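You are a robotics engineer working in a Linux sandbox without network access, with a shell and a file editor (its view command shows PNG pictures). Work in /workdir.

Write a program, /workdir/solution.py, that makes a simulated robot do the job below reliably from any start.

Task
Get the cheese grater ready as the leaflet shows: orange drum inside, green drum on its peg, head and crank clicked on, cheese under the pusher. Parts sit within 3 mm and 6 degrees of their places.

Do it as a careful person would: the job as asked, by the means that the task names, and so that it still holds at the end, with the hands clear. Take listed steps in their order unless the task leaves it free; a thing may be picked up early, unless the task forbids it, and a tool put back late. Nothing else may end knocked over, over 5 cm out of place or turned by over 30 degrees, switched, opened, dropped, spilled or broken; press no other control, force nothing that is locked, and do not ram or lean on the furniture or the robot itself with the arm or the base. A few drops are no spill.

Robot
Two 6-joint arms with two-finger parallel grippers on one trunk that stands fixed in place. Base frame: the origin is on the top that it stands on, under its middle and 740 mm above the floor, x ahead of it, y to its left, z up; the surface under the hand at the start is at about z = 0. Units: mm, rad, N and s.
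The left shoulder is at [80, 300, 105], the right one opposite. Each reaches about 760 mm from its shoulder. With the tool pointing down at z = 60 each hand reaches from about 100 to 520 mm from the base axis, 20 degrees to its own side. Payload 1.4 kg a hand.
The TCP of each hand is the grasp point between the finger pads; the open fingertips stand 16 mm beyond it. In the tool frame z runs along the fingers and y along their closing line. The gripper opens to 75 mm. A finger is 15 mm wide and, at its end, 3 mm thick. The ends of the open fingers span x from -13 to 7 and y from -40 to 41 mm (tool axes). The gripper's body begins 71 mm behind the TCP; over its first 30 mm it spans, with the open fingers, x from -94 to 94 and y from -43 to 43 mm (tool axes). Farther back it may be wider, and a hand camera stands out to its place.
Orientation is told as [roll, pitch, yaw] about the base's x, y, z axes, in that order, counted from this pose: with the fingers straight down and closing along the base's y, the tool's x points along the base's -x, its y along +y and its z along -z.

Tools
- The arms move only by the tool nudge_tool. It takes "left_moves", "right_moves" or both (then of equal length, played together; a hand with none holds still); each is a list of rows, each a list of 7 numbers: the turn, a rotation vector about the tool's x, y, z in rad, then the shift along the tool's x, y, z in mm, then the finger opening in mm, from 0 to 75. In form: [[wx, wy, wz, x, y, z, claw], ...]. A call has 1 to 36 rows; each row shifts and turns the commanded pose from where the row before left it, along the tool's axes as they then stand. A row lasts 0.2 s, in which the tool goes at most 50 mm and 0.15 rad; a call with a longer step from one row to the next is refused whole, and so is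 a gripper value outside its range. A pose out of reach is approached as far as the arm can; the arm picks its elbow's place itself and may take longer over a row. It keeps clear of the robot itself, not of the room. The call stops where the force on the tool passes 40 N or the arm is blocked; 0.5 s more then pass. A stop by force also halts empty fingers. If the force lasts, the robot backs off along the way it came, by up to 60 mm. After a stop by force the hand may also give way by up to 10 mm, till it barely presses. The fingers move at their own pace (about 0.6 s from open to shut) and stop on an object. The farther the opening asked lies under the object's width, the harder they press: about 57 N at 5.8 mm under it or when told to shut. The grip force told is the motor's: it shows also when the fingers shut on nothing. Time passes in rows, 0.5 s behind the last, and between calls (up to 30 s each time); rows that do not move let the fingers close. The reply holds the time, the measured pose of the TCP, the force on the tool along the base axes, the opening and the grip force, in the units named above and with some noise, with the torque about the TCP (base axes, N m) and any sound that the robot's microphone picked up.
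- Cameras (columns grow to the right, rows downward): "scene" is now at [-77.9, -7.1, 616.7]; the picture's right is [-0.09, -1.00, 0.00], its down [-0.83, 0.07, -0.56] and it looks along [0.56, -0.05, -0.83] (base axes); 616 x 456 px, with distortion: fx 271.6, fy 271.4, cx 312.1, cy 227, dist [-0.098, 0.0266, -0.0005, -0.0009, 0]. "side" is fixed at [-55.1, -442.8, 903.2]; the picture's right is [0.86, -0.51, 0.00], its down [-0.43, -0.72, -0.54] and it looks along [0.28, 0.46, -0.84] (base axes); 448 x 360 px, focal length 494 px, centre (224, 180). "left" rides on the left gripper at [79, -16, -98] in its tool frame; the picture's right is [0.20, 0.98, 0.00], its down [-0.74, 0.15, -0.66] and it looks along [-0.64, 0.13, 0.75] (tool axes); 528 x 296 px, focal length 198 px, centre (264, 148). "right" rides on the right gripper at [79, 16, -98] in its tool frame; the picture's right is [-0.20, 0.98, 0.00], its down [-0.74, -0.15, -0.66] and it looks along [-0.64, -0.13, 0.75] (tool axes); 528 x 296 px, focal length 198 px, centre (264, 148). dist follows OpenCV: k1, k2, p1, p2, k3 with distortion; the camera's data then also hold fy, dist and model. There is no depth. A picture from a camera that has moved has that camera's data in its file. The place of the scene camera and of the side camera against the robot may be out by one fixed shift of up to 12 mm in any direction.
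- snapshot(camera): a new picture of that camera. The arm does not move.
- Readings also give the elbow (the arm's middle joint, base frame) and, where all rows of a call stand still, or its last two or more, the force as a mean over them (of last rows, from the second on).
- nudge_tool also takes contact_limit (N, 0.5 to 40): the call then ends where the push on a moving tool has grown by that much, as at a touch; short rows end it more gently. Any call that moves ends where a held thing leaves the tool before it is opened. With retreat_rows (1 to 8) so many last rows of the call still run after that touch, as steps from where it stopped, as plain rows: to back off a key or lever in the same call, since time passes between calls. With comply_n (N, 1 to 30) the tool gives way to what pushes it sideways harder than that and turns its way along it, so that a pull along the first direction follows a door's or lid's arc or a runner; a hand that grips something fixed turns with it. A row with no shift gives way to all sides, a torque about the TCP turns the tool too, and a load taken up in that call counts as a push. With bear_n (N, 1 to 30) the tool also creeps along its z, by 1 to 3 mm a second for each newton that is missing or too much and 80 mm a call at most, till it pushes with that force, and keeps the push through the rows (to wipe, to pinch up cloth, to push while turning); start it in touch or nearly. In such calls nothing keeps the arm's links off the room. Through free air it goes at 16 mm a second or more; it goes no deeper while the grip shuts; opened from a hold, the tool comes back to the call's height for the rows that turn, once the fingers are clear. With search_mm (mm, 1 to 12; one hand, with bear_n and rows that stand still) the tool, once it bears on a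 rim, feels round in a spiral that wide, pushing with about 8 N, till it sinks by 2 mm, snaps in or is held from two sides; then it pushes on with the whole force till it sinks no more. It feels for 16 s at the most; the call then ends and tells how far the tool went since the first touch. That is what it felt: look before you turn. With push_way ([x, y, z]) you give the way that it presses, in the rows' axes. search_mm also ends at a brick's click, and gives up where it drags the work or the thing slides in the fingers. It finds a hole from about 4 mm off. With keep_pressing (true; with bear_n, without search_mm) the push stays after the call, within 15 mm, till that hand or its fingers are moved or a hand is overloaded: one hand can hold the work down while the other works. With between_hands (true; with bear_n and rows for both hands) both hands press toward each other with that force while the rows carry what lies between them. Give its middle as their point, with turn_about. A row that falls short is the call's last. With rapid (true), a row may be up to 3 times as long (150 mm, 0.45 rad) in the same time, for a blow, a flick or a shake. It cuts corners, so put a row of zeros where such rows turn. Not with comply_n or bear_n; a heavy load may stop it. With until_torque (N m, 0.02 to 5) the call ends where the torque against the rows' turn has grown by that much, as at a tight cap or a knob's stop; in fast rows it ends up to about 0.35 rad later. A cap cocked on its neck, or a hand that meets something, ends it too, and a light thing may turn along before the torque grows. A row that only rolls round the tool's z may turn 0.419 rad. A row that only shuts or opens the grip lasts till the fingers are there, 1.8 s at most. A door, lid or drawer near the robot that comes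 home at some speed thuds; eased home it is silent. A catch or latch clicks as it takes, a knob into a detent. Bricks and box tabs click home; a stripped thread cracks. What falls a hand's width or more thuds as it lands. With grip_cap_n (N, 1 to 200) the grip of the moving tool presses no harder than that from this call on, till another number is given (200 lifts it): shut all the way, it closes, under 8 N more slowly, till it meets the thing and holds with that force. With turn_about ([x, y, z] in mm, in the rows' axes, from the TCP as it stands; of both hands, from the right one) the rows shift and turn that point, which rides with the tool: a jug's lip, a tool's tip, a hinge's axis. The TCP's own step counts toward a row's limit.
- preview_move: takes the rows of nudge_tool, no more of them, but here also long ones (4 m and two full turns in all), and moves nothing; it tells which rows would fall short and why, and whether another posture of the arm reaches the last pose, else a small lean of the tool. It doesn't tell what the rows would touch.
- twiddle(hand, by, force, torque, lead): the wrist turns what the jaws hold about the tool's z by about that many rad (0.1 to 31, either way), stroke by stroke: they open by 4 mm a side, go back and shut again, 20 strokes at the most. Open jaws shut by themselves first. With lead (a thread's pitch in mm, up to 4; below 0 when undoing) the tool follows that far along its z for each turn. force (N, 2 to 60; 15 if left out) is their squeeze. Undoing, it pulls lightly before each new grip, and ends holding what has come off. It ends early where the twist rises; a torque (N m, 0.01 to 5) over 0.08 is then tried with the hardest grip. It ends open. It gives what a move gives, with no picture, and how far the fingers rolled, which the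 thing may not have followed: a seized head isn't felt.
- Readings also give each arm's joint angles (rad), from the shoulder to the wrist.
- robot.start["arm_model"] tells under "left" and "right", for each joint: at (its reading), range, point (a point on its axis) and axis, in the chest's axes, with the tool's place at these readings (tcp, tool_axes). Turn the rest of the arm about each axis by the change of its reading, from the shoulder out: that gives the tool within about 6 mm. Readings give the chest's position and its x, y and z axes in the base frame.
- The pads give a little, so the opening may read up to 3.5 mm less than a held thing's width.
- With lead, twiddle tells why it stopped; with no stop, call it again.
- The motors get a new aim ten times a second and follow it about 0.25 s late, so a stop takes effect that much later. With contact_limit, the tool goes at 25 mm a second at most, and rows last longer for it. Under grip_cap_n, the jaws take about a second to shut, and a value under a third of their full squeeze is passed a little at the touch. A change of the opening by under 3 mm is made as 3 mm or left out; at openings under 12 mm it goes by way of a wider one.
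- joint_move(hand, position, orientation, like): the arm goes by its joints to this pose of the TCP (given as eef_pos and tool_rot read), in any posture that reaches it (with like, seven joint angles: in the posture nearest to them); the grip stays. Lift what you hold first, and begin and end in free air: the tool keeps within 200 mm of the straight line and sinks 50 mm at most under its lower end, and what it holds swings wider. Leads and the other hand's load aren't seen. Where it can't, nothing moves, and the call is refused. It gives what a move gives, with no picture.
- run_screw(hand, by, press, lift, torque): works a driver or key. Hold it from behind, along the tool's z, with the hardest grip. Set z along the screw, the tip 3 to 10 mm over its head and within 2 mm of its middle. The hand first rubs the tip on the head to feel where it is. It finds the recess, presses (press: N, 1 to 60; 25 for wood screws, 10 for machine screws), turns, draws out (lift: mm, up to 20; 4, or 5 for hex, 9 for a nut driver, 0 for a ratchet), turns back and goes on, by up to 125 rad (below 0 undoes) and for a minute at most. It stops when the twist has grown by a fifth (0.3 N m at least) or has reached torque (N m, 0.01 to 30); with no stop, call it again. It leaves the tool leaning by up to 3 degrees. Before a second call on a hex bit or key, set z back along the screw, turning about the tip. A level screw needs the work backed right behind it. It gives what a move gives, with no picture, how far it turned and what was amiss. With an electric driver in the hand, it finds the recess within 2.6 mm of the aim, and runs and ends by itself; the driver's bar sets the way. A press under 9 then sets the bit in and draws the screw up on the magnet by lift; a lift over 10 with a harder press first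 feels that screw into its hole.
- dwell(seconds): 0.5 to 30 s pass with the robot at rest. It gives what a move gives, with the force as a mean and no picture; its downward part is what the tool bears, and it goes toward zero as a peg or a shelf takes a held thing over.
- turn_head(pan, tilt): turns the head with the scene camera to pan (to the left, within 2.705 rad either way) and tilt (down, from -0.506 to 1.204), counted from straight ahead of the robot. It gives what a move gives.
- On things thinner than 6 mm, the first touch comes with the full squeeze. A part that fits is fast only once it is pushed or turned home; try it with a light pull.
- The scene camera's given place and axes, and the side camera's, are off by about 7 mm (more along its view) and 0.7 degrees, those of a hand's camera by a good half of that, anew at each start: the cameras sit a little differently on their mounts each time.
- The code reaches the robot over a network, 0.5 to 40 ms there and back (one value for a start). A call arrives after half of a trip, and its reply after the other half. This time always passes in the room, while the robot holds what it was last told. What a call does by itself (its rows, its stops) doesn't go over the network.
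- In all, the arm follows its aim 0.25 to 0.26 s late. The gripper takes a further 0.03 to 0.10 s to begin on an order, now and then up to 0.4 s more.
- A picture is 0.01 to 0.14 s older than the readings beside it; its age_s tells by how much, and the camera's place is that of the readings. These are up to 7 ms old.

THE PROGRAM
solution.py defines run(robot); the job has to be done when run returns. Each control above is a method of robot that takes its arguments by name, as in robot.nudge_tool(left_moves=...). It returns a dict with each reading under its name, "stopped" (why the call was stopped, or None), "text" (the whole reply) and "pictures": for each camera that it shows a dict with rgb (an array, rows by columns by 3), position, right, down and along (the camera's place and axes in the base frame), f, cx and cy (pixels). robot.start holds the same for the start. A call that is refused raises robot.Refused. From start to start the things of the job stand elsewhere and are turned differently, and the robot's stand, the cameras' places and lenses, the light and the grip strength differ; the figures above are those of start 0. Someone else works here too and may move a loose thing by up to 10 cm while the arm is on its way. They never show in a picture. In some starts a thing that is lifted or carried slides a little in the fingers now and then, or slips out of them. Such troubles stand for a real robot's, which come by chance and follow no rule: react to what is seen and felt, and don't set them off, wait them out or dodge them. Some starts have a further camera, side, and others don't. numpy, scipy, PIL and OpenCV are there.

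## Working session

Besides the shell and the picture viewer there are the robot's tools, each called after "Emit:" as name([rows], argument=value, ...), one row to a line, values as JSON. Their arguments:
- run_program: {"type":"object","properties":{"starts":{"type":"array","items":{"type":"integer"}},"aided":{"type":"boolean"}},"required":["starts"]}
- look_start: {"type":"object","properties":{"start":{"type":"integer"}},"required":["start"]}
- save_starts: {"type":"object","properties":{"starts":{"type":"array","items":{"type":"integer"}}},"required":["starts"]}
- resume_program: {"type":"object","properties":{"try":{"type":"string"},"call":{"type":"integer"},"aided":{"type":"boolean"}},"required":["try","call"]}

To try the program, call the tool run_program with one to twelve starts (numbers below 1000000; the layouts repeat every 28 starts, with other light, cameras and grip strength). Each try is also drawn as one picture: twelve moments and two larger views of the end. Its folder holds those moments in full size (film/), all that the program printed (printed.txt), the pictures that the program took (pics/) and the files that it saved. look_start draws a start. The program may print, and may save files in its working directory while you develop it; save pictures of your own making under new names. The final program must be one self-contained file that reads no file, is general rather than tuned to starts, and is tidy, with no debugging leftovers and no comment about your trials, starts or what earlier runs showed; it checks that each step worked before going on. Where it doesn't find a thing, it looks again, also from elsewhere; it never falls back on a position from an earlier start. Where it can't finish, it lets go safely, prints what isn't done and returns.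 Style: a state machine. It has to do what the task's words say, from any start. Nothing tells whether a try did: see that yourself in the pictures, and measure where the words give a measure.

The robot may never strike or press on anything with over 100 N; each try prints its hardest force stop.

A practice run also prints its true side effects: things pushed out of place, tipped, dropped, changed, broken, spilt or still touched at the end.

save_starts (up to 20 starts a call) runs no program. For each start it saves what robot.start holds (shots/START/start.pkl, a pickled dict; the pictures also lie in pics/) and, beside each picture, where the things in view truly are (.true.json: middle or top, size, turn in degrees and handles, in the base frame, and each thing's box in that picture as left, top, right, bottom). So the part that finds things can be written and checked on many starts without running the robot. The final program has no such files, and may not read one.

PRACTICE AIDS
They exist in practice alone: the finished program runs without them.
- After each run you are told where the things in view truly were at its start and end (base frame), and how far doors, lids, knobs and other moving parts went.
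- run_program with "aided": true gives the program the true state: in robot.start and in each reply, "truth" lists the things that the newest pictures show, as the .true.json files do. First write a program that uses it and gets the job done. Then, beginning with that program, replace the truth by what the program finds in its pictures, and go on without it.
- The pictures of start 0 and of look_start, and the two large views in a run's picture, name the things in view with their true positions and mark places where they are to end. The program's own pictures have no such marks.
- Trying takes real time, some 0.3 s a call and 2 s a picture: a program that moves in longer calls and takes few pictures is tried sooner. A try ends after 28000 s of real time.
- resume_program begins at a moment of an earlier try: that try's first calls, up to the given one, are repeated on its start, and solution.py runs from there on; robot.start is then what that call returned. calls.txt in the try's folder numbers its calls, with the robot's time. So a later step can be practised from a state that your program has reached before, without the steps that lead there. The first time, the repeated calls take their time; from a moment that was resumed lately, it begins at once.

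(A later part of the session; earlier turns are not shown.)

```bash
cd /workdir; cat p/70_skills.py
```

```text
# ---------------------------------------------------------------- looking and moving


class Observer(Body):
    """The robot with its picture of the world."""

    def __init__(self, robot):
        super().__init__(robot)
        self.world, self.doubted, self.locked = World(self.fixed_cameras), set(), set()
        self.world.follow(self.postures())

    def send(self, rows, **options):
        """Moves, and notes whether what the hands hold was heard to click on or to pop off."""
        try:
            super().send(rows, **options)
        finally:
            self.world.follow(self.postures())
            held = {name for name in self.world.local if self.world.parent[name] in HANDS}
            if "snap" in self.heard or "click" in self.heard:
                self.locked |= held
            elif "pop" in self.heard:
                self.locked -= held

    def misses(self, name, score, least):
        """Whether too few of a part's edges were found. One that sits in another part may be hidden by it."""
        return score.share < least and (score.count > 40 or self.world.parent[name] not in SHAPES)

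    def look(self, cameras, watched=()):
        """Brings the world up to date. The watched parts have to be seen where they are thought to be."""
        lost = []
        for chosen in (cameras, self.gains):
            pictures = self.pictures(chosen)
            self.world.follow(self.postures())
            for name in watched:
                if name in lost or not (self.world.carrier(name) and in_seat(self.world, name)):
                    reconsider(self.world, pictures, name, name in lost)
            scores = self.world.update(pictures, watched)
            self.doubted -= {name for name, score in scores.items() if score.share > FAIR_FIT}
            self.doubted |= {name for name, score in scores.items()
                             if name in SEATS and score.count > 40 and score.share < 0.2}
            lost = [name for name in watched if self.misses(name, scores[name], POOR_FIT)]
            if not lost:
                return
        self.doubted.update(lost)
        raise Trouble(f"the {lost[0]} is not where it was")

    def trim(self, hand):
        """After a move through free air: allows for what the joints fell short by."""
        arm = self.arms[hand]
        arm.find_aim()
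        arm.trim = np.clip(arm.trim + 0.6 * (arm.goal - arm.q), -0.06, 0.06)

    def travel(self, hand, q, floor=0.0):
        """Takes an arm to a posture by a free way."""
        arm, space = self.arms[hand], Space(self.world, hand)
        space.floor = max(space.floor, floor)
        corners = [arm.q, *space.route(arm.q, q, max(arm.width, arm.claw))]
        arm.find_aim()
        arm.trim = np.zeros(6)
        speed = 0.8 if len(space.load) else 1
        self.play({hand: np.vstack([paced(hand, leg, speed) for leg in zip(corners, corners[1:])])})
        self.trim(hand)
        arm.adrift = False

    def joints(self, hand, tools):
        q = Space(self.world, hand).joints_leaning(tools)
        if joint_room(q).min() < -0.03:
            raise Trouble(f"a pose is out of the {hand} arm's reach")
        return np.clip(q, JOINT_LOW + 0.015, JOINT_HIGH - 0.015)

    def glide(self, hand, tool, speed=0.35, touch=False):
        """Takes the tool to a pose in a straight line."""
        now = self.world.pose(hand)
        step = to_step(inv(now) @ tool)
        corners = self.joints(hand, np.array([now @ from_step(step * share) for share in np.linspace(0, 1, 6)]))
        self.play({hand: paced(hand, corners, speed)})
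        if not touch:
            self.trim(hand)

    def draw(self, hand, offset, speed):
        """Shifts the tool by an offset, or by as much of it as is free and within reach."""
        space, tools = Space(self.world, hand), shift(np.outer(np.linspace(0, 1, 13), offset)) @ self.world.pose(hand)
        q = space.joints_leaning(tools)
        room = space.clearance(q, self.arms[hand].width)
        free = (joint_room(q) > -0.02) & (room > min(0, room[0]) - 3)
        self.glide(hand, tools[np.cumprod(free[1:]).sum()], speed)

    def park(self, hand):
        if not is_parked(hand, self.arms[hand].q):
            self.travel(hand, PARKED * MIRROR[hand])

    def overview(self, variant):
        """Pictures of the whole table from all cameras; each variant looks from other places."""
        pictures, rng = [], np.random.default_rng(variant)
        for hand in HANDS:
            self.park(hand)
        for hand in HANDS:
            for k, q in enumerate(OVERVIEWS * MIRROR[hand]):
                elsewhere = rng.normal(size=6) * 40 / JOINT_LEVERS if variant else 0
                q = np.clip(q + elsewhere, JOINT_LOW + 0.1, JOINT_HIGH - 0.1)
                if Space(self.world, hand).clearance(q[None], OPEN)[0] > 14:
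                    self.arms[hand].claw = 14 if 0 < k < len(OVERVIEWS) - 1 else OPEN
                    with suppress(NoWay):
                        self.travel(hand, q, TALLEST_PART)
                        pictures += self.pictures([hand])
            self.park(hand)
        return pictures + self.pictures(self.fixed_cameras)

    def refresh(self, pictures):
        """Checks all things against an overview and searches it for those that have moved or are missing."""
        world = self.world
        scores = world.update(pictures, list(world.local.keys() - SCENERY))
        for name in SHAPES:
            if name in world.local.keys() - self.locked - {"leaflet"}:
                if self.misses(name, scores[name], POOR_FIT if world.parent[name] else FAIR_FIT):
                    world.forget(name)
        for name in SHAPES:
            if name not in world.local and not world.parent.get(name) and locate(world, pictures, name):
                world.accept(world.fit(pictures, world.family(name), first=0.3)[0])
                if in_seat(world, name):
                    world.attach(name, SEATS[name].host)
                if name in SEATS:
                    farthest = apply(world.pose(name), SHAPES[name].mesh.vertices)[:, :2].max(0)
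                    world.walls = np.maximum(world.walls, farthest + WALL_MARGIN)
        self.doubted = set()


# ---------------------------------------------------------------- handling the parts

LONG_STRIDE, SHORT_STRIDE = 13, 3


class Worker(Observer):
    """The robot with its skills: gripping, carrying, fitting and letting go."""

    def tool_for(self, move, T):
        """The tool's pose that puts the held part at T, with the hand turned about as planned."""
        held = inv(self.world.pose(move.hand)) @ self.world.pose(move.name)
        return SHAPES[move.name].twin_near(T, move.target @ move.grip.pose @ held) @ inv(held)

    def grip(self, move):
        """Brings the open fingers round a part by eye and shuts them."""
        name, hand, arm, shape = move.name, move.hand, self.arms[move.hand], SHAPES[move.name]

        def aim():
            if np.any(np.array(shape.mismatch(self.world.pose(name), move.source)) > (15, 0.2)):
                raise Trouble(f"the {name} has moved")
            return shape.twin_near(self.world.pose(name), move.source) @ move.grip.pose

        arm.claw = move.grip.opening
        self.travel(hand, self.joints(hand, aim() @ BACK))
        for back, leeway in ((BACK, (6, 3, 10)), (SAME, (2, 1.2, 2))):
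            for attempt in range(4):
                if attempt or back is BACK:
                    self.look([hand], [name])
                if (abs(inv(aim() @ back) @ self.world.pose(hand))[:3, 3] < leeway).all():
                    break
                self.glide(hand, aim() @ back)
        if (abs(inv(aim()) @ self.world.pose(hand))[:3, 3] > (6, 4, 6)).any():
            raise Trouble(f"the fingers do not get round the {name}")
        self.set_claw(hand, 0, shape.squeeze)
        self.world.loosen(name, spread(1.5 * DEG, 1))
        if not -min(5, 0.7 * move.grip.width) < arm.width - move.grip.width < 2.6:
            raise Trouble(f"the fingers missed the {name}")
        self.world.attach(name, hand)

    def carries(self, move):
        return self.world.carrier(move.name) == move.hand and self.arms[move.hand].width > 0.4 * move.grip.width

    def lift(self, move):
        """Takes up the gripped part's weight and raises it, or draws it out of its seat."""
        name, hand, arm = move.name, move.hand, self.arms[move.hand]
        up = Z * max(0, LIFT + move.source[2, 3] - SHAPES[name].twin_near(self.world.pose(name), move.source)[2, 3])
        if in_seat(self.world, name, 15):
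            distance = SEATS[name].depth + SEATS[name].lead - standing_out(self.world, name)[1]
            up = way_out(name, place_of(self.world, name)) * distance
        arm.force, arm.force_at = Z * SHAPES[name].weight, apply(self.world.local[name], SHAPES[name].mesh.centre)
        self.draw(hand, up, 0.25)
        self.world.loosen(name, spread(DEG, 0.5) * max(1, SHAPES[name].weight / 2))

    def put_down(self, move):
        """Lowers the held part, which hangs over its target, till it stands there."""
        for height, speed in ((10, 0.35), (-2.5, 0.12)):
            with suppress(Trouble):
                self.look([move.hand], [move.name])
            self.glide(move.hand, self.tool_for(move, shift(0, 0, height) @ move.target), speed, touch=height < 0)

    def sink(self, hand):
        """Lowers the hand till its load meets what lies below."""
        space, drops = Space(self.world, hand), np.arange(0, 400, 2)
        tools = shift(np.outer(drops, -Z)) @ self.world.pose(hand)
        touching = space.gaps(apply(tools, space.load[:, :3]), 0).min(1) < 0
        self.draw(hand, -Z * drops[touching.argmax()], 0.15)

    def relax(self, hands):
        """Takes the push off the hands and lets them rest where they are."""
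        for hand in hands:
            held = [name for name in self.world.local if self.world.carrier(name) == hand]
            self.arms[hand].force = Z * sum(SHAPES[name].weight for name in held)
        with suppress(Stopped):
            self.play({hand: [self.arms[hand].q] for hand in hands})

    def let_go(self, move):
        """Opens the fingers and backs off. Fingers that cannot open are first drawn up from where they are wedged."""
        name, hand, arm = move.name, move.hand, self.arms[move.hand]
        self.world.attach(name, SEATS[name].host if move.seated and in_seat(self.world, name) else None)
        self.relax([hand])
        for opening in (min(move.grip.width + 4, move.grip.opening), move.grip.opening):
            self.set_claw(hand, opening)
        if self.world.parent[name] and SEATS[name].short:
            self.world.local[name] = SEATS[name].pose
        self.world.loosen(name, spread(2 * DEG, 1.5))
        if arm.width < move.grip.opening - 10:
            self.set_claw(hand, max(arm.width - 1, 0))
            self.draw(hand, 20 * Z, 0.2)
        self.draw(hand, -STAND_OFF * self.world.pose(hand)[:3, 2], 0.4)

    def carry_stand(self, move, track):
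        """Carries the stand low along a track, holding it level, and sets it down at its end."""
        self.glide(move.hand, self.tool_for(move, shift(0, 0, STAND_LIFT) @ track[0]), 0.25)
        self.look([move.hand], ["stand"])
        tools = [self.tool_for(move, shift(0, 0, STAND_LIFT) @ T) for T in track]
        corners = self.joints(move.hand, np.array([self.world.pose(move.hand), *tools]))
        self.play({move.hand: paced(move.hand, corners, 0.7)})
        self.trim(move.hand)
        self.put_down(move)

    def tool_at_seat(self, move, distance):
        place = place_of(self.world, move.name)
        return self.tool_for(move, shift(way_out(move.name, place) * distance) @ place)

    def watch(self, move, eye):
        """Brings the free hand's camera to where it sees the seat's mouth from another side than a camera at `eye`."""
        seat, other, place = SEATS[move.name], OTHER[move.hand], place_of(self.world, move.name)
        out, end = way_out(move.name, place), self.tool_at_seat(move, seat.short)
        mouth = apply(place, seat.tip) + out * (seat.depth + 15)
        sight = unit(mouth - eye[:3, 3])
        busy = Space(self.world, move.hand).joints(np.array([end, end @ BACK]))
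        view = plan_view(self.world, other, mouth, [out, sight - out * (sight @ out)], busy)
        if view is not None:
            self.arms[other].claw = OPEN
            with suppress(NoWay):
                self.travel(other, view)

    def approach_seat(self, move, watch):
        """Brings the held part before its seat and, if it is to watch, the other hand's camera beside it."""
        seat = SEATS[move.name]
        self.travel(move.hand, self.joints(move.hand, self.tool_at_seat(move, seat.depth + seat.lead)))
        self.world.shake(move.name, CREEP, 1)
        if watch:
            self.watch(move, self.tool_at_seat(move, seat.short) @ CAMERA[move.hand])

    def line_up(self, move):
        """Brings the held part just before the mouth of its seat, by eye."""
        seat = SEATS[move.name]
        for gap in (12, 9, 7, 6, 6):
            self.glide(move.hand, self.tool_at_seat(move, seat.depth + gap), 0.2)
            self.look(HANDS, [move.name, seat.host])
            aside, out = standing_out(self.world, move.name)
            if norm(aside) < seat.slack and out < seat.depth + 11:
                break

    def push(self, move, force, brace):
        """Sets the force with which the held part is pushed toward its seat and a bracing hand pushes back."""
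        T, shape, tip = self.world.pose(move.name), SHAPES[move.name], SEATS[move.name].tip
        out = way_out(move.name, place_of(self.world, move.name))
        point = apply(T, tip) + out * (out @ T[:3, :3] @ (shape.mesh.centre - tip))
        forces = {move.hand: Z * shape.weight - out * force, **({brace.hand: out * (force + 1)} if brace else {})}
        for hand, value in forces.items():
            self.arms[hand].force, self.arms[hand].force_at = value, apply(inv(self.world.pose(hand)), point)

    def wiggle(self, move, tool, radius):
        """Circles the held part across its way in, and twists it a little, about a pose of the tool."""
        tip = apply(self.world.pose(move.name), SEATS[move.name].tip)
        out, t = way_out(move.name, place_of(self.world, move.name)), np.linspace(0, 1, 34)
        steps = np.c_[np.outer(np.sin(17 * t) * 0.7 * DEG, out), apply(aligning(Z, out) @ turn("z", 24 * t), X)]
        steps *= np.interp(t, (0, 0.85, 1), (0, radius, 0))[:, None]
        self.play({move.hand: self.joints(move.hand, np.array([about(tip, from_step(step)) @ tool for step in steps]))})

    def feed(self, move, brace=None):
        """Slides the lined-up part in step by step. Where it sticks, it is wiggled and pushed harder.

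        Tells whether it has got home or, if it is to slide home by its own weight, well into its seat.
        """
        name, seat = move.name, SEATS[move.name]
        out, stride, force, stalls = standing_out(self.world, name)[1], LONG_STRIDE, 0, 0
        while stalls < 3:
            entered = out < seat.depth - 4
            goal = max(out - stride, min(out - 1, -2) if seat.push else seat.short)
            tool = self.tool_at_seat(move, goal)
            self.push(move, force, brace)
            with suppress(Stopped):
                self.glide(move.hand, tool, 0.12, touch=True)
                if stride == SHORT_STRIDE and name not in self.locked:
                    self.wiggle(move, tool, 1.5 if entered else 3 + stalls)
            if not self.carries(move):
                raise Trouble(f"the {name} has slipped out of the fingers")
            self.world.shake(name, CREEP, force / 10)
            self.look(HANDS, [name, seat.host])
            before, (aside, out) = out, standing_out(self.world, name)
            if name in self.locked if name in CLICK_ON else out < seat.short + 1.2 and (seat.push or norm(aside) < 1.2):
                return True
            if norm(aside) > 4.2 * seat.slack:
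                return False
            stride = LONG_STRIDE if out < goal + 2 and not force else SHORT_STRIDE
            if stride == LONG_STRIDE and not seat.push:
                self.trim(move.hand)
            if out > before - 1.2:
                most = seat.push if entered else min(seat.push, 4)
                force, stalls = min(most, 1.4 * force + 2.5), stalls + (force >= most)
        given_way = standing_out(self.world, brace.name)[1] if brace else 0
        return out + given_way < (seat.near - 0.5 if seat.push else seat.depth - 7)

    def insert(self, move, brace):
        """Lines the held part up and feeds it in till it is home, if need be anew and watched from another side."""
        other = OTHER[move.hand]
        self.look(HANDS, [move.name, SEATS[move.name].host])
        for attempt in range(5):
            if not can_still_seat(self.world, move):
                raise Trouble(f"the {move.name} has shifted too far in the fingers")
            if brace and standing_out(self.world, brace.name)[1] > 1.5:
                self.feed(brace)
                self.relax([other])
            if not brace and attempt in (2, 4):
                self.watch(move, self.world.pose(other) @ CAMERA[other])
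            self.line_up(move)
            home = self.feed(move, brace)
            if SEATS[move.name].push:
                self.relax([each.hand for each in (move, brace) if each])
            if home:
                return
        raise Trouble(f"the {move.name} does not go home")
```

```bash
cd /workdir; cat p/80_job.py p/90_run.py p/60_space.py
```

```text
# ---------------------------------------------------------------- the job

MOST_TROUBLES, MOST_MOVES = 14, 45


class Job:
    """The state machine: each state does its work and returns the next state."""

    def __init__(self, robot):
        self.worker = Worker(robot)
        self.move = self.brace = self.track = None
        self.placed, self.shunned = set(), {name: [] for name in SHAPES}
        self.troubles = self.moves = self.searches = 0

    @property
    def world(self):
        return self.worker.world

    def run(self):
        state = self.rise
        while state:
            try:
                state = state()
            except Trouble as trouble:
                self.troubles += 1
                print(f"{state.__name__}: {trouble}")
                state = self.recover if self.troubles < MOST_TROUBLES + 3 else self.report

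    def is_done(self, name):
        """Whether a part has clicked on or is seen to sit in its place."""
        if name in self.worker.locked:
            return True
        if not in_seat(self.world, name) or name in CLICK_ON.keys() - self.placed:
            return False
        aside, out = standing_out(self.world, name)
        angle = SHAPES[name].mismatch(self.world.pose(name), place_of(self.world, name))[1]
        return out < SEATS[name].near and (name == "cheese" or norm(aside) < 4 and angle < 6 * DEG)

    def rise(self):
        """Lifts both hands straight up from between the things, leaning them outward to reach the height."""
        paths = {}
        for hand, arm in self.worker.arms.items():
            T = forward(hand, arm.q)
            axis = unit(cross(T[:3, 3] - BASE[hand][:3, 3], Z))
            tools = [about(T[:3, 3], from_step([*(axis * z / 400), 0, 0, z])) @ T for z in range(0, 121, 30)]
            paths[hand] = paced(hand, inverse(hand, np.array(tools)))
        self.worker.play(paths)
        return self.survey

    def survey(self):
        """Looks the table over. As long as something is missing, each new look is from other places."""
        pictures = self.worker.overview(self.searches)
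        if "stand" in self.world.local:
            self.worker.refresh(pictures)
        else:
            self.worker.world = find_everything(self.worker.fixed_cameras, pictures)
        missing = SHAPES.keys() - self.world.local.keys()
        self.searches = self.searches + 1 if missing else 0
        if missing:
            raise Trouble("not found: " + ", ".join(sorted(missing)))
        return self.choose

    def choose(self):
        """Decides on the next pick and place."""
        todo = [name for name in SEATS if not self.is_done(name)]
        self.move, self.moves = None, self.moves + 1
        if not todo or self.moves > MOST_MOVES or self.troubles >= MOST_TROUBLES:
            return self.finish
        if self.worker.doubted:
            return self.survey
        plan = StandPlan(None, [self.world.pose("stand")], [])
        if "head" in todo and site_cost(self.world, self.world.pose("stand")) > 3:
            plan = plan_stand(self.world)
        self.move, self.track = plan.move, plan.track
        in_the_way = plan.blockers or list(hemmed_in(self.world, todo, plan.track[-1]))
        if in_the_way:
            self.move = plan_or_make_room(self.world, in_the_way[0], self.shunned, plan.track)
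        elif not plan.move:
            self.move = plan_or_make_room(self.world, todo[0], self.shunned)
        return self.take

    def take(self):
        """Grips and lifts the chosen part and checks that it has come along."""
        self.worker.park(OTHER[self.move.hand])
        self.worker.grip(self.move)
        self.worker.lift(self.move)
        self.worker.look([self.move.hand], [self.move.name])
        return self.fit if self.move.seated else self.set_aside

    def set_aside(self):
        """Puts the held part on the table: the stand at its site, others out of the way or ready for a new grip."""
        worker, move = self.worker, self.move
        worker.park(OTHER[move.hand])
        if move.name == "stand":
            worker.carry_stand(move, self.track)
        else:
            worker.travel(move.hand, worker.joints(move.hand, worker.tool_for(move, shift(0, 0, LIFT) @ move.target)))
            worker.put_down(move)
        return self.release

    def fit(self):
        """Puts the held part into its seat, while the other hand watches or holds against the push."""
        worker, move = self.worker, self.move
        if CLICK_ON.get(move.name):
            self.brace = plan_brace(self.world, CLICK_ON[move.name], OTHER[move.hand])
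            worker.grip(self.brace)
        worker.approach_seat(move, watch=not self.brace)
        worker.insert(move, self.brace)
        self.placed.add(move.name)
        return self.release

    def release(self):
        """Lets go and checks that the part has stayed where it was put."""
        worker, move = self.worker, self.move
        worker.let_go(move)
        self.move = None
        if self.brace:
            worker.feed(self.brace)
            worker.let_go(self.brace)
            self.brace = None
        if move.target is not move.source:
            self.shunned[move.name].clear()
        worker.look(HANDS, [move.name])
        return self.choose

    def recover(self):
        """Frees the hands after trouble. A part that is still held goes back to its old place or straight down."""
        worker, move, brace = self.worker, self.move, self.brace
        worker.relax(HANDS)
        if brace:
            self.brace = None
            worker.let_go(brace)
        if move:
            self.shunned[move.name].append((move.hand, move.grip))
            if worker.carries(move) and not (move.seated and self.is_done(move.name)):
                if move.name in SEATS and move.target is not move.source and move.source[2, 3] < 90:
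                    self.move = plan_return(self.world, move)
                    worker.lift(move)
                    return self.set_aside
                with suppress(Trouble):
                    worker.sink(move.hand)
            self.move = None
            worker.let_go(move)
        return self.survey if self.troubles < MOST_TROUBLES else self.finish

    def finish(self):
        for hand in HANDS:
            self.worker.park(hand)
        return self.report

    def report(self):
        todo = [name for name in SEATS if not self.is_done(name)]
        print("Not done: " + ", ".join(todo) if todo else "The grater is ready.")


def run(robot):
    Job(robot).run()
# ---------------------------------------------------------------- free space and routes

MIRROR = {hand: np.array([s, 1, 1, 1, s, s]) for hand, s in SIDE.items()}
PARKED = np.array([-0.1, -0.67, 1.7, 1.42, 0.12, -0.82])
UPWARD = np.array([0, -0.35, -0.25, 0, 0, 0])
OVERVIEWS = np.array([(0.14, 0.3, 1.28, 1.42, -0.6, 1.9), (-1.04, -0.3, 1.69, 1.42, -0.21, 0.91),
                      (-1.18, -0.33, 1.67, 1.42, 0.63, -1.89), (-0.43, -0.18, 0.99, 1.33, -0.14, -1.65),
                      (-0.42, 0.33, 0.81, 1.09, -0.5, -1.9), (-0.38, -0.7, 2.02, 1.42, 0.66, -1.9), PARKED])
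NEAREST_WALLS, WALL_MARGIN = np.array([660.0, 430]), 12.0
TALLEST_PART, LEAST_WRIST_REACH, PARKING_ROOM = 160.0, 40.0, 25.0


def is_parked(hand, q):
    return abs(q - PARKED * MIRROR[hand]).max() < 0.1


def ball_gaps(points, balls):
    """Distance from each point to the nearest of some balls."""
    points, centres = np.float32(points), np.float32(balls[..., :3])
    squares = (norm(points)[..., None] ** 2 + norm(centres)[..., None, :] ** 2
               - 2 * points @ np.swapaxes(centres, -1, -2))
    return (np.sqrt(np.maximum(squares, 0)) - np.float32(balls[..., None, :, 3])).min(-1)


def part_balls(name, T):
    return np.c_[apply(T, SHAPES[name].points), np.full(len(SHAPES[name].points), 2)]


class Space:
    """One arm's true kinematics and all that is in its way; `other` is the other arm's posture, if not as now."""

    def __init__(self, world, hand, other=None):
        self.hand, self.base, self.zero = hand, world.base(hand), world.joint_errors(hand, world.postures[hand])[0]
        self.things = {name: world.pose(name) for name in world.local if world.carrier(name) != hand}
        self.floor, self.walls = (0, world.walls - WALL_MARGIN) if self.things else (TALLEST_PART, NEAREST_WALLS)
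        self.load = np.vstack([np.zeros((0, 4)), *[part_balls(name, inv(world.pose(hand)) @ world.pose(name))
                                                   for name in world.local if world.carrier(name) == hand]])
        self.balls = TRUNK_BALLS
        self.avoid_other(world, world.postures[OTHER[hand]].q if other is None else other)

    def avoid_other(self, world, q):
        hand = OTHER[self.hand]
        centres, radii = robot_balls(hand, q + world.error(hand, "zero"), hand_balls(hand, world.postures[hand].width))
        radii = radii + PARKING_ROOM * is_parked(hand, q)
        self.balls = np.vstack([self.balls, np.c_[apply(world.base(hand), centres), radii]])

    def but(self, **things):
        """The same space with some things elsewhere, or gone where the pose is None."""
        space = copy(self)
        space.things = {name: T for name, T in {**self.things, **things}.items() if T is not None}
        return space

    def joints(self, tools):
        return inverse(self.hand, inv(self.base) @ tools) - self.zero

    def joints_leaning(self, tools):
        """Joint angles for tool poses, with the tool leaning outward where the wrist cannot bend far enough."""
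        q = self.joints(tools)
        pivot = shift(tools[..., :3, 3]) @ turn("z", q[..., 0])
        lean = np.clip(1.6 * (JOINT_HIGH[3] - 0.045 - q[..., 3]), -0.2, 0)
        return self.joints(pivot @ turn("y", lean) @ inv(pivot) @ tools)

    def tool(self, q):
        return self.base @ forward(self.hand, q + self.zero)

    def gaps(self, points, radii, close=()):
        """Room around balls. Things that may come close, and the table with its board, seem several times as far."""
        flat, radii = points.reshape(-1, 3), np.broadcast_to(radii, points.shape[:-1]).ravel()
        gaps = np.minimum((flat[:, 2] - self.floor - radii) * (4 if "board" in close else 1),
                          (self.walls - flat[:, :2]).min(1) - radii)
        for name, T in self.things.items():
            shape = SHAPES[name]
            near = np.flatnonzero((abs(apply(inv(T), flat) - shape.mesh.centre) - shape.mesh.half).max(1) - radii < 60)
            room = shape.distance(T, flat[near]) - radii[near]
            gaps[near] = np.minimum(gaps[near], room * (4 if name in close else 1))
        return gaps.reshape(points.shape[:-1])

    def clearance(self, q, opening, close=(), loaded=False):
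        """Least room around the arm for each row of joint angles."""
        in_tool = hand_balls(self.hand, opening)
        centres, radii = robot_balls(self.hand, q + self.zero, np.vstack([in_tool, self.load]) if loaded else in_tool)
        centres = apply(self.base, centres)
        upper, tool = len(ARM_BALLS[1]), sum(map(len, ARM_BALLS.values()))
        own = np.dstack([centres[:, :upper + 3], np.broadcast_to(radii[:upper + 3], (len(q), upper + 3))])
        wrist = link_frames(self.hand, q * (0, 1, 1, 1, 1, 1))[4][:, 0, 3] - BASE[self.hand][0, 3]
        as_read = apply(forward(self.hand, q), in_tool[..., :3])
        as_read[..., 1] = abs(as_read[..., 1])
        return np.min([wrist - LEAST_WRIST_REACH, self.gaps(centres[:, upper - 2:], radii[upper - 2:], close).min(1),
                       (ball_gaps(centres[:, upper - 1:], self.balls) - radii[upper - 1:]).min(1),
                       (ball_gaps(centres[:, tool:], own) - radii[tool:]).min(1),
                       (ARM_FOOT.distance(BASE["left"], as_read).T - in_tool[..., 3]).min(1)], axis=0)

    def route(self, start, goal, opening):
        """Corners of a way for the arm and its load that keeps well clear of things, except where its ends do not."""
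        rng, ends = np.random.default_rng(0), np.array([start, goal])
        room_at_ends = self.clearance(ends, opening, loaded=True)

        def toll(a, b):
            q = np.linspace(a, b, int(joint_distance(a, b) / 12) + 3)
            room = self.clearance(q, opening, loaded=True)
            needed = (room_at_ends - 2 + margin / 150 * joint_distance(q[:, None], ends)).min(1)
            return np.inf if (room < np.minimum(needed, margin)).any() else np.maximum(50 - room, 0).sum() * 0.8

        def scatter(count, width):
            nodes = start + rng.uniform(-0.2, 1.2, (count, 1)).clip(0, 1) * (goal - start)
            nodes += rng.uniform(0.1, 1, (count, 1)) * rng.normal(UPWARD, width / JOINT_LEVERS, (count, 6))
            return np.clip(nodes, JOINT_LOW + 0.06, JOINT_HIGH - 0.06)

        raised = self.joints_leaning(np.vstack([shift(0, 0, up) @ self.tool(ends) @ shift(0, 0, -back)
                                                for up, back in ((40, 0), (90, 0), (0, 50))]))
        raised = np.clip(raised, JOINT_LOW + 0.04, JOINT_HIGH - 0.04)
        usual = np.vstack([raised, PARKED * MIRROR[self.hand], scatter(60, 90)])
        usual = usual[self.clearance(usual, opening, loaded=True) > 12]
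        for margin, hard in ((20, False), (20, True), (10, True)):
            nodes = explore(ends, scatter(700, 300), toll) if hard else usual
            corners = cheapest_way(np.vstack([ends, *nodes]), toll)
            if corners is not None:
                return corners
        raise NoWay(f"no free way for the {self.hand} arm")


def explore(ends, targets, toll):
    """Grows trees of free ways from both ends toward the targets; returns the nodes of the first two ways that meet."""
    def nearest(tree, q):
        return tree[joint_distance(np.array([way[-1] for way in tree]), q).argmin()]

    trees = [[[end]] for end in ends]
    for target in targets:
        trees.reverse()
        way = nearest(trees[0], target)
        node = way[-1] + (target - way[-1]) * 130 / max(130, joint_distance(target, way[-1]))
        if toll(way[-1], node) < np.inf:
            trees[0].append(way + [node])
            other = nearest(trees[1], node)
            if toll(node, other[-1]) < np.inf:
                return [*way[1:], node, *other[1:]]
    return []


def cheapest_way(nodes, toll):
    """The nodes that lead from the first to the second. A leg's toll is asked only once it lies on the best way."""
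    costs = joint_distance(nodes[:, None], nodes) + 120
    asked, best = np.zeros(costs.shape, bool), (np.inf, None)
    for attempt in range(250):
        total, before = dijkstra(costs, indices=0, return_predecessors=True)
        if total[1] >= best[0] or (attempt > 40 and best[1] is not None):
            break
        way = [1]
        while way[0] != 0:
            way.insert(0, before[way[0]])
        for a, b in zip(way, way[1:]):
            if not asked[a, b]:
                asked[a, b] = asked[b, a] = True
                costs[a, b] = costs[b, a] = costs[a, b] + toll(nodes[a], nodes[b])
        best = min(best, (costs[way[:-1], way[1:]].sum(), nodes[way[1:]]), key=lambda option: option[0])
    return best[1]
```

```bash
cd /workdir; cat p/65_plans.py
```

```text
# ---------------------------------------------------------------- choosing hands, grips and resting places

STAND_OFF, LIFT, REGRASP_COST = 60.0, 45.0, 3.0
BACK = shift(0, 0, -STAND_OFF)

# One pick and place: the part's poses at both ends are the twins that go with the grip.
Move = namedtuple("Move", "name hand grip source target seated cost")


def shortfall(value, least, ample):
    """0 from ample upward, rising to 1 at the least that will do, and endless below that."""
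    return np.where(value < least, np.inf, np.clip((ample - value) / (ample - least), 0, 1) ** 2)


def place_of(world, name):
    return world.pose(SEATS[name].host) @ SEATS[name].pose


def final_place(name, site):
    """A part's pose in the finished grater, with the stand at a site."""
    return site if name == "stand" else final_place(SEATS[name].host, site) @ SEATS[name].pose


def lone_space(world, hand):
    """The space of an arm while the other one is parked."""
    return Space(world, hand, PARKED * MIRROR[OTHER[hand]])


def way_out(name, T):
    """The direction in which a part at pose T leaves its seat."""
    return (T @ inv(SEATS[name].pose))[:3, :3] @ SEATS[name].out


def grip_costs(space, name, poses, seated=False, push=0.0, thorough=True, holds=None):
    """For each pose of a part and each grip, the cost of taking or leaving it there, and the best twin for that."""
    seat, holds = SEATS[name], holds or SHAPES[name].grips
    tools = poses[:, None, None] @ SHAPES[name].twins[:, None] @ np.array([grip.pose for grip in holds])
    costs = np.full(tools.shape[:3], np.inf)
    out = way_out(name, poses[0]) if seated else Z
    tools = shift(out * seat.short * seated) @ tools
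    index = np.nonzero((tools[..., 2, 2] < 0.2) & (joint_room(space.joints(tools)) > 0.04))
    tools, openings = tools[index], np.array([grip.opening for grip in holds])[index[2]]
    travel = seat.depth + seat.lead - seat.short if seated else LIFT
    raised = np.stack([shift(out * travel / 2) @ tools, shift(out * travel) @ tools])
    backed = np.stack([tools @ shift(0, 0, -STAND_OFF / 3), tools @ BACK])
    q = np.vstack([space.joints(tools[None]), space.joints_leaning(backed),
                   space.joints(raised) if seated else space.joints_leaning(raised)])
    cost = 3.5 * shortfall(joint_room(q).min(0), 0.025, 0.25) + 2 * shortfall(q[..., 2].min(0), 0, 1.0)
    cost += np.array([grip.cost for grip in holds])[index[2]] + 0.15 * abs(q[0, :, 5])
    balls = hand_balls(space.hand, openings)
    cost += shortfall((apply(tools, balls[..., :3])[..., 2] - balls[..., 3]).min(1), 0, 1)
    fit = np.flatnonzero(cost < np.inf)
    if thorough and len(fit):
        space = space.but(**{name: shift(out * seat.short * seated) @ poses[0]})
        close, widths = ("board", name, seated and seat.host), np.array([grip.width for grip in holds])[index[2]]
        room = np.min([space.but(**{name: None}).clearance(q[0, fit], widths[fit], SHAPES),
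                       *[space.clearance(each[fit], openings[fit], close) for each in q]], axis=0)
        cost[fit] += 8 * shortfall(room, 0, 28) + 20 * shortfall(room, 0, 6)
        for k in fit if push > 10 else ():
            tip = apply(poses[0], seat.tip)
            give = joint_torques(space.hand, q[0, k], -out * push, tip) / STIFFNESS
            cost[k] += 3 * shortfall(joint_room(q[0, k] + give), 0.02, 0.2) + 2 * norm(give)
            cost[k] += shortfall(-norm(cross(tools[k, :3, 3] - tip, out)), -25, -10)
    costs[index] = cost
    return costs.min(1), costs.argmin(1)


def much_alike(grip, other):
    return norm(to_step(inv(grip.pose) @ other.pose) / spread(0.3, 15)) < 1


def present_grip(world, move):
    """A move's grip as the held part now sits in the fingers."""
    held = inv(world.pose(move.hand)) @ world.pose(move.name)
    return move.grip._replace(pose=inv(SHAPES[move.name].twin_near(held, inv(move.grip.pose))))


def can_still_seat(world, move):
    """Whether the hand has room at the seat, however the part has shifted in its fingers."""
    grip, space, place = present_grip(world, move), lone_space(world, move.hand), place_of(world, move.name)
    return (much_alike(grip, move.grip)
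            or grip_costs(space, move.name, place[None], seated=True, holds=[grip])[0].item() < np.inf)


def footprint(name, T):
    """Discs (x, y, 0, radius) that cover the outline of a thing as seen from above."""
    corners = cv2.convexHull(np.float32(apply(T, SHAPES[name].solid.vertices)[:, :2]))[:, 0]
    sides = zip(corners, np.roll(corners, 1, axis=0))
    outline = np.vstack([np.linspace(a, b, int(norm(b - a) / 15) + 2) for a, b in sides])
    middle = (corners.min(0) + corners.max(0)) / 2
    return np.vstack([np.c_[outline, np.zeros((len(outline), 2))], (*middle, 0, norm(outline - middle).min())])


def resting_places(space, name, track):
    """Poses in which a part could be put down, on the roomiest flat spots that the arms reach well.

    They are clear of the stand's track and of the room that the hands need at its end.
    """
    shape, board = SHAPES[name], space.things["board"]
    keep_clear = [np.c_[apply(T, rectangle(110, 90, 0)), np.full(4, 62)] for T in track[::2]]
    keep_clear += [np.c_[apply(T, ball_row((-150, -35, 0), (130, -35, 0), 4)), np.full(4, 60)] for T in track[-1:]]
    spots = grid(np.arange(170, 531, 15), np.arange(-570, 481, 15), [0])
    edge = Prism.beyond(*(abs(apply(inv(board), spots)) - SHAPES["board"].mesh.half).T[:2])
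    spots[:, 2] = BOARD_TOP * (edge < 0)
    others = space.but(**{name: None, "board": None})
    taken = np.vstack([footprint(other, T) for other, T in others.things.items()] + [TRUNK_BALLS, *keep_clear])
    room = np.minimum(ball_gaps(spots * (1, 1, 0), taken * (1, 1, 0, 1)), (space.walls - 50 - spots[:, :2]).min(1))
    reach, places = np.array([norm(spots - base[:3, 3]) for base in BASE.values()]), []
    for rest in shape.rests:
        points = apply(rest, shape.mesh.vertices)
        radius, foot = norm(points[:, :2]).max(), norm(points[points[:, 2] < BOARD_TOP + 3, :2]).max()
        costs = shortfall(room - radius, 12, 100) + shortfall(abs(edge) - foot, 6, 50) / 5
        costs += abs(reach - 370).min(0) / 300 + shortfall(-edge, -170, -90)
        turns = list(distinct(shape, all_round(12) @ rest, 5, 0.01))
        for k in range(10):
            best = (costs + (k % 2) * reach.max(0) / 200).argmin()
            if costs[best] < np.inf:
                places += [shift(spots[best]) @ T for T in turns]
                costs[norm(spots - spots[best]) < 70] = np.inf
    return np.array(places).reshape(-1, 4, 4)


def standing_out(world, name):
    """How far a part's leading point is aside of its way into the seat, and how far it still has to go."""
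    place = place_of(world, name)
    offset, out = apply(SHAPES[name].twin_near(world.pose(name), place) - place, SEATS[name].tip), way_out(name, place)
    return offset - out * (offset @ out), offset @ out


def in_seat(world, name, margin=0.0):
    """Whether a part sticks in its seat, all the way or not, or stands within a margin before it."""
    if name not in SEATS or not world.local.keys() >= {name, SEATS[name].host}:
        return False
    (aside, out), angle = standing_out(world, name), SHAPES[name].mismatch(world.pose(name), place_of(world, name))[1]
    return norm(aside) < 9 + margin and abs(out) < SEATS[name].depth + 3 * margin and angle < 0.25


def plan_move(world, name, shunned, track=()):
    """The first move of the cheapest chain that takes a part to its seat or, given the stand's track, clear of it."""
    shape, spaces, aside = SHAPES[name], [lone_space(world, hand) for hand in HANDS], len(track) > 0
    seat = final_place(name, track[-1]) if aside else place_of(world, name)
    poses = np.vstack([[shape.twin_near(world.pose(name), seat), seat], resting_places(spaces[0], name, track)])

    def rate(rows, **how):
        rated = [grip_costs(space, name, poses[rows], **how) for space in spaces]
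        costs[rows], twins[rows] = (np.hstack(both) for both in zip(*rated))

    costs = np.full((len(poses), 2 * len(shape.grips)), np.inf)
    twins = np.zeros(costs.shape, int)
    rate([0], seated=in_seat(world, name))
    rate([1], seated=True, push=SEATS[name].push, thorough=not aside)
    for hand, grip in shunned:
        costs[0].reshape(2, -1)[HANDS.index(hand), [much_alike(grip, each) for each in shape.grips]] += 3
    if aside or (costs[0] + costs[1]).min() > costs[0].min() + costs[1].min() + REGRASP_COST:
        for rows in np.array_split(np.arange(2, len(poses)), 10):
            rate(rows, thorough=False)
    goals, rated = np.where(np.arange(len(poses)) == 1, 0, np.inf), {0, 1}
    if aside:
        goals = np.r_[np.inf, np.inf, np.minimum((costs[2:] + costs[1]).min(1), 2 * REGRASP_COST)]
    while True:
        chain, total = cheapest_chain(costs, goals)
        if total == np.inf:
            raise NoWay(f"no way to grip and place the {name}")
        fresh = {row for _, row in chain} - rated
        if not fresh:
            break
        for row in fresh:
            rate([row])
        rated |= fresh
    column, row = chain[0]
    hand, grip = divmod(column, len(shape.grips))
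    ends = [poses[end] @ shape.twins[twins[end, column]] for end in (0, row)]
    return Move(name, HANDS[hand], shape.grips[grip], *ends, row == 1, total)


def cheapest_chain(costs, goals):
    """Grips (columns) and poses (rows) that lead from row 0 to a goal in at most three moves, and their cost."""
    layers = [goals]
    for _ in range(2):
        onward = (costs + (costs + layers[-1][:, None]).min(0)).min(1) + REGRASP_COST
        layers.append(np.minimum(goals, np.r_[np.inf, np.inf, onward[2:]]))
    chain, totals, row = [], [], 0
    for remaining in layers[::-1]:
        options = costs[row] + costs + remaining[:, None]
        row, column = np.unravel_index(options.argmin(), options.shape)
        chain.append((column, row))
        totals.append(options.min())
        if goals[row] == remaining[row]:
            return chain, totals[0]


def hemmed_in(world, todo, site):
    """The parts that will be hard to grip once the grater has grown, at a site, up to their step."""
    spaces, built = [lone_space(world, hand) for hand in HANDS], {"stand": site}
    for name in todo:
        now, later = (min(grip_costs(space.but(**things), name, world.pose(name)[None])[0].min() for space in spaces)
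                      for things in ({}, built))
        if later > now + REGRASP_COST and not in_seat(world, name):
            yield name
        built[name] = final_place(name, site)


def plan_rolling(world, name):
    """A move that sets a part down aslant, so that it rolls from its back onto its side."""
    shape, source, moves = SHAPES[name], world.pose(name), []
    for rolled in source @ about(shape.mesh.centre, turn("x", np.array([0.65, -0.65]))):
        target = shift(0, 0, shape.bottom(source) - shape.bottom(rolled)) @ rolled
        for hand in HANDS:
            costs = sum(grip_costs(lone_space(world, hand), name, T[None])[0][0] for T in (source, target))
            moves.append(Move(name, hand, shape.grips[costs.argmin()], source, target, False, costs.min()))
    best = min(moves, key=attrgetter("cost"))
    if best.cost == np.inf:
        raise NoWay(f"no way to turn the {name} over")
    return best


def plan_or_make_room(world, name, shunned, track=()):
    """A move for a part or, where there is none, one that takes a loose neighbour away from it."""
    try:
        if name == "crank" and world.pose(name)[2, 2] < -0.7:
            return plan_rolling(world, name)
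        return plan_move(world, name, shunned[name], track)
    except NoWay:
        gaps = {other: SHAPES[name].distance(world.pose(name), part_balls(other, world.pose(other))[:, :3]).min()
                for other in SEATS if other != name and not in_seat(world, other)}
        keep_clear = [world.pose(name), *(track if len(track) else [world.pose("stand")])]
        for other in sorted((other for other in gaps if gaps[other] < 120), key=gaps.get):
            with suppress(NoWay):
                return plan_move(world, other, shunned[other], keep_clear)
        raise


def plan_return(world, move):
    """A move that puts a held part back. If it has shifted in the fingers too far for that, it goes to another spot or,
    failing that, is set down aslant."""
    shape, space, grip = SHAPES[move.name], lone_space(world, move.hand), present_grip(world, move)
    spots = resting_places(space, move.name, [world.pose("stand")])
    costs = grip_costs(space, move.name, spots, thorough=False, holds=[grip])[0][:, 0]
    costs += 2 * REGRASP_COST * abs(spots[:, 2, 2] - move.source[2, 2])
    aslant = [move.source @ from_step(to_step(move.grip.pose @ inv(grip.pose)) * share) for share in (0.3, 0.6, 1)]
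    aslant = [shift(0, 0, max(0, shape.bottom(move.source) - shape.bottom(T))) @ T for T in aslant]
    for pose in (move.source, *spots[costs.argsort()[:12]], *aslant):
        cost, twin = (each.item() for each in grip_costs(space, move.name, pose[None], holds=[grip]))
        if cost < np.inf:
            pose = pose @ shape.twins[twin]
            break
    return move._replace(grip=grip, source=pose, target=pose, seated=False)


def plan_brace(world, name, hand):
    """A grip by which a hand can hold a seated part against a push."""
    shape, seat, space = SHAPES[name], place_of(world, name), lone_space(world, hand)
    (costs,), (twins,) = grip_costs(space, name, seat[None], seated=True, push=SEATS["crank"].push)
    if costs.min() == np.inf:
        raise NoWay(f"no way to hold the {name}")
    pose = seat @ shape.twins[twins[costs.argmin()]]
    return Move(name, hand, shape.grips[costs.argmin()], pose, pose, True, costs.min())


def plan_view(world, hand, point, along, busy):
    """Joint angles from which a free hand sees a point from the side, across the directions `along`, or None.

    `busy` lists the postures that the other arm will take meanwhile.
    """
    space, rng, n = Space(world, hand), np.random.default_rng(0), 6000
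    for q in busy:
        space.avoid_other(world, q)
    cameras = np.tile(SAME, (n, 1, 1))
    cameras[:, :3, :3] = Rotation.random(n, rng).as_matrix()
    seen_at = rng.uniform((-0.25, -0.35, 1), (0.25, 0, 1), (n, 3)) * rng.uniform(150, 320, (n, 1))
    cameras = shift(point) @ cameras @ shift(-seen_at)
    q = space.joints(cameras @ inv(CAMERA[hand]))
    q, rays = q[joint_room(q) > 0.1], cameras[joint_room(q) > 0.1, :3, 3] - point
    sight = point + unit(rays)[:, None] * np.linspace(65, norm(rays), 10).T[..., None]
    blocked = np.minimum(space.gaps(sight, 0), ball_gaps(sight, space.balls)).min(1)
    costs = (norm(rays) / 200 + 1.5 * ((unit(rays) @ np.transpose(along)) ** 2).sum(1) + shortfall(blocked, 0, 30)
             + shortfall(space.clearance(q, OPEN), 22, 45) + shortfall(q[:, 2], 0.5, 1.0))
    return q[costs.argmin()] if np.isfinite(costs).any() else None


# ---------------------------------------------------------------- where the stand should be

StandPlan = namedtuple("StandPlan", "move track blockers")
BEST_SITE, SITE_LEEWAY = np.array([310, 0, -103 * DEG]), np.array([80, 65, 12 * DEG])
STAND_LIFT, TRACK_POSES = 30.0, 19


def site_cost(world, T):
    """How ill a pose of the stand suits the arms, which work on the head from both ends. It must be on the board."""
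    corners = apply(inv(world.pose("board")) @ T, rectangle(190, 170, 0))
    if (abs(corners[:, :2]) > SHAPES["board"].mesh.half[:2]).any() or abs(corners[:, 2] - BOARD_TOP).max() > 7:
        return np.inf
    return norm((np.r_[T[:2, 3], heading(T)] - BEST_SITE) / SITE_LEEWAY) ** 2


def stand_tracks(world):
    """Ways over the table from where the stand is to sites that suit, each with the cost of its site."""
    now, t = world.pose("stand"), np.linspace(0, 1, TRACK_POSES)
    offsets = grid(np.linspace(-1, 0.8, 10), np.linspace(-1.2, 0.8, 6), (-0.7, 0, 0.7))
    for x, y, yaw in BEST_SITE + SITE_LEEWAY * offsets:
        site = shift(x, y, BOARD_TOP) @ turn("z", yaw)
        cost = max(site_cost(world, shift(slip, 0, 0) @ site) for slip in (-12, 12))
        for early, late in ((0, 1), (0.5, 1), (0, 0.5)) if cost < 2.2 else ():
            turned, moved = np.interp(t, (early, late), (0, 1)), np.interp(t, (1 - late, 1 - early), (0, 1))
            places = np.c_[now[:2, 3] + np.outer(moved, site[:2, 3] - now[:2, 3]), np.full(len(t), BOARD_TOP)]
            yield cost, shift(places) @ turn("z", heading(now) + turned * wrap(yaw - heading(now)))


def carrying_costs(space, start, track, most):
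    """For each grip, the cost of carrying the stand along a track. Those that cost too much anyway are not checked."""
    holds = SHAPES["stand"].grips
    poses = np.array([grip.pose for grip in holds])[:, None]
    ends, carried = np.array([start, track[-1]]) @ poses, shift(0, 0, STAND_LIFT) @ track @ poses
    q = np.hstack([space.joints(ends), space.joints(carried), space.joints_leaning(ends @ BACK)])
    costs = [grip.cost for grip in holds] + 3.5 * shortfall(joint_room(q).min(1), 0.025, 0.25)
    for k in np.argsort(costs):
        costs[k] += 4 * shortfall(space.clearance(q[k], OPEN).min(), 4, 28) if costs[k] < most else np.inf
        most = min(most, costs[k])
    return costs


def plan_stand(world):
    """How to carry the stand to a good site, or else half of the way, and which parts have to make way first."""
    shape, options = SHAPES["stand"], []
    loose = sorted((name for name in SEATS if not in_seat(world, name)), key=lambda name: -SHAPES[name].mesh.radius)
    outlines = {name: footprint(name, world.pose(name)) for name in loose}
    outlines["fixed"] = np.vstack([TRUNK_BALLS[TRUNK_BALLS[:, 2] < 100], footprint("leaflet", world.pose("leaflet"))])

    def gap_to_plate(T, discs):
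        return (shape.prisms[0].distance(T, discs[:, :3] * (1, 1, 0) + 20 * Z) - discs[:, 3]).min()

    for cost, track in stand_tracks(world):
        gaps = {name: np.array([gap_to_plate(T, discs) for T in track]) for name, discs in outlines.items()}
        blockers = [name for name, gap in gaps.items() if gap.min() < min(14, gap[0] - 1) or gap[-1] < 25]
        if "fixed" not in blockers:
            cramped = sum(shortfall(gap[1:].min(), -50, 60) for name, gap in gaps.items() if name not in blockers)
            options.append((cost + cramped + 2 * len(blockers), len(options), track, blockers))
    for length in (TRACK_POSES, TRACK_POSES // 2):
        best, least = None, np.inf
        for cost, _, track, blockers in sorted(options)[:12]:
            for hand in HANDS if site_cost(world, track[length - 1]) < np.inf else ():
                space = lone_space(world, hand).but(stand=None, **dict.fromkeys(blockers))
                costs = cost + carrying_costs(space, world.pose("stand"), track[:length], least - cost)
                if costs.min() < least:
                    least, grip = costs.min(), shape.grips[costs.argmin()]
                    move = Move("stand", hand, grip, world.pose("stand"), track[length - 1], False, least)
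                    best = StandPlan(move, track[:length], blockers)
        if best:
            return best
    raise NoWay("no way to move the stand")
```

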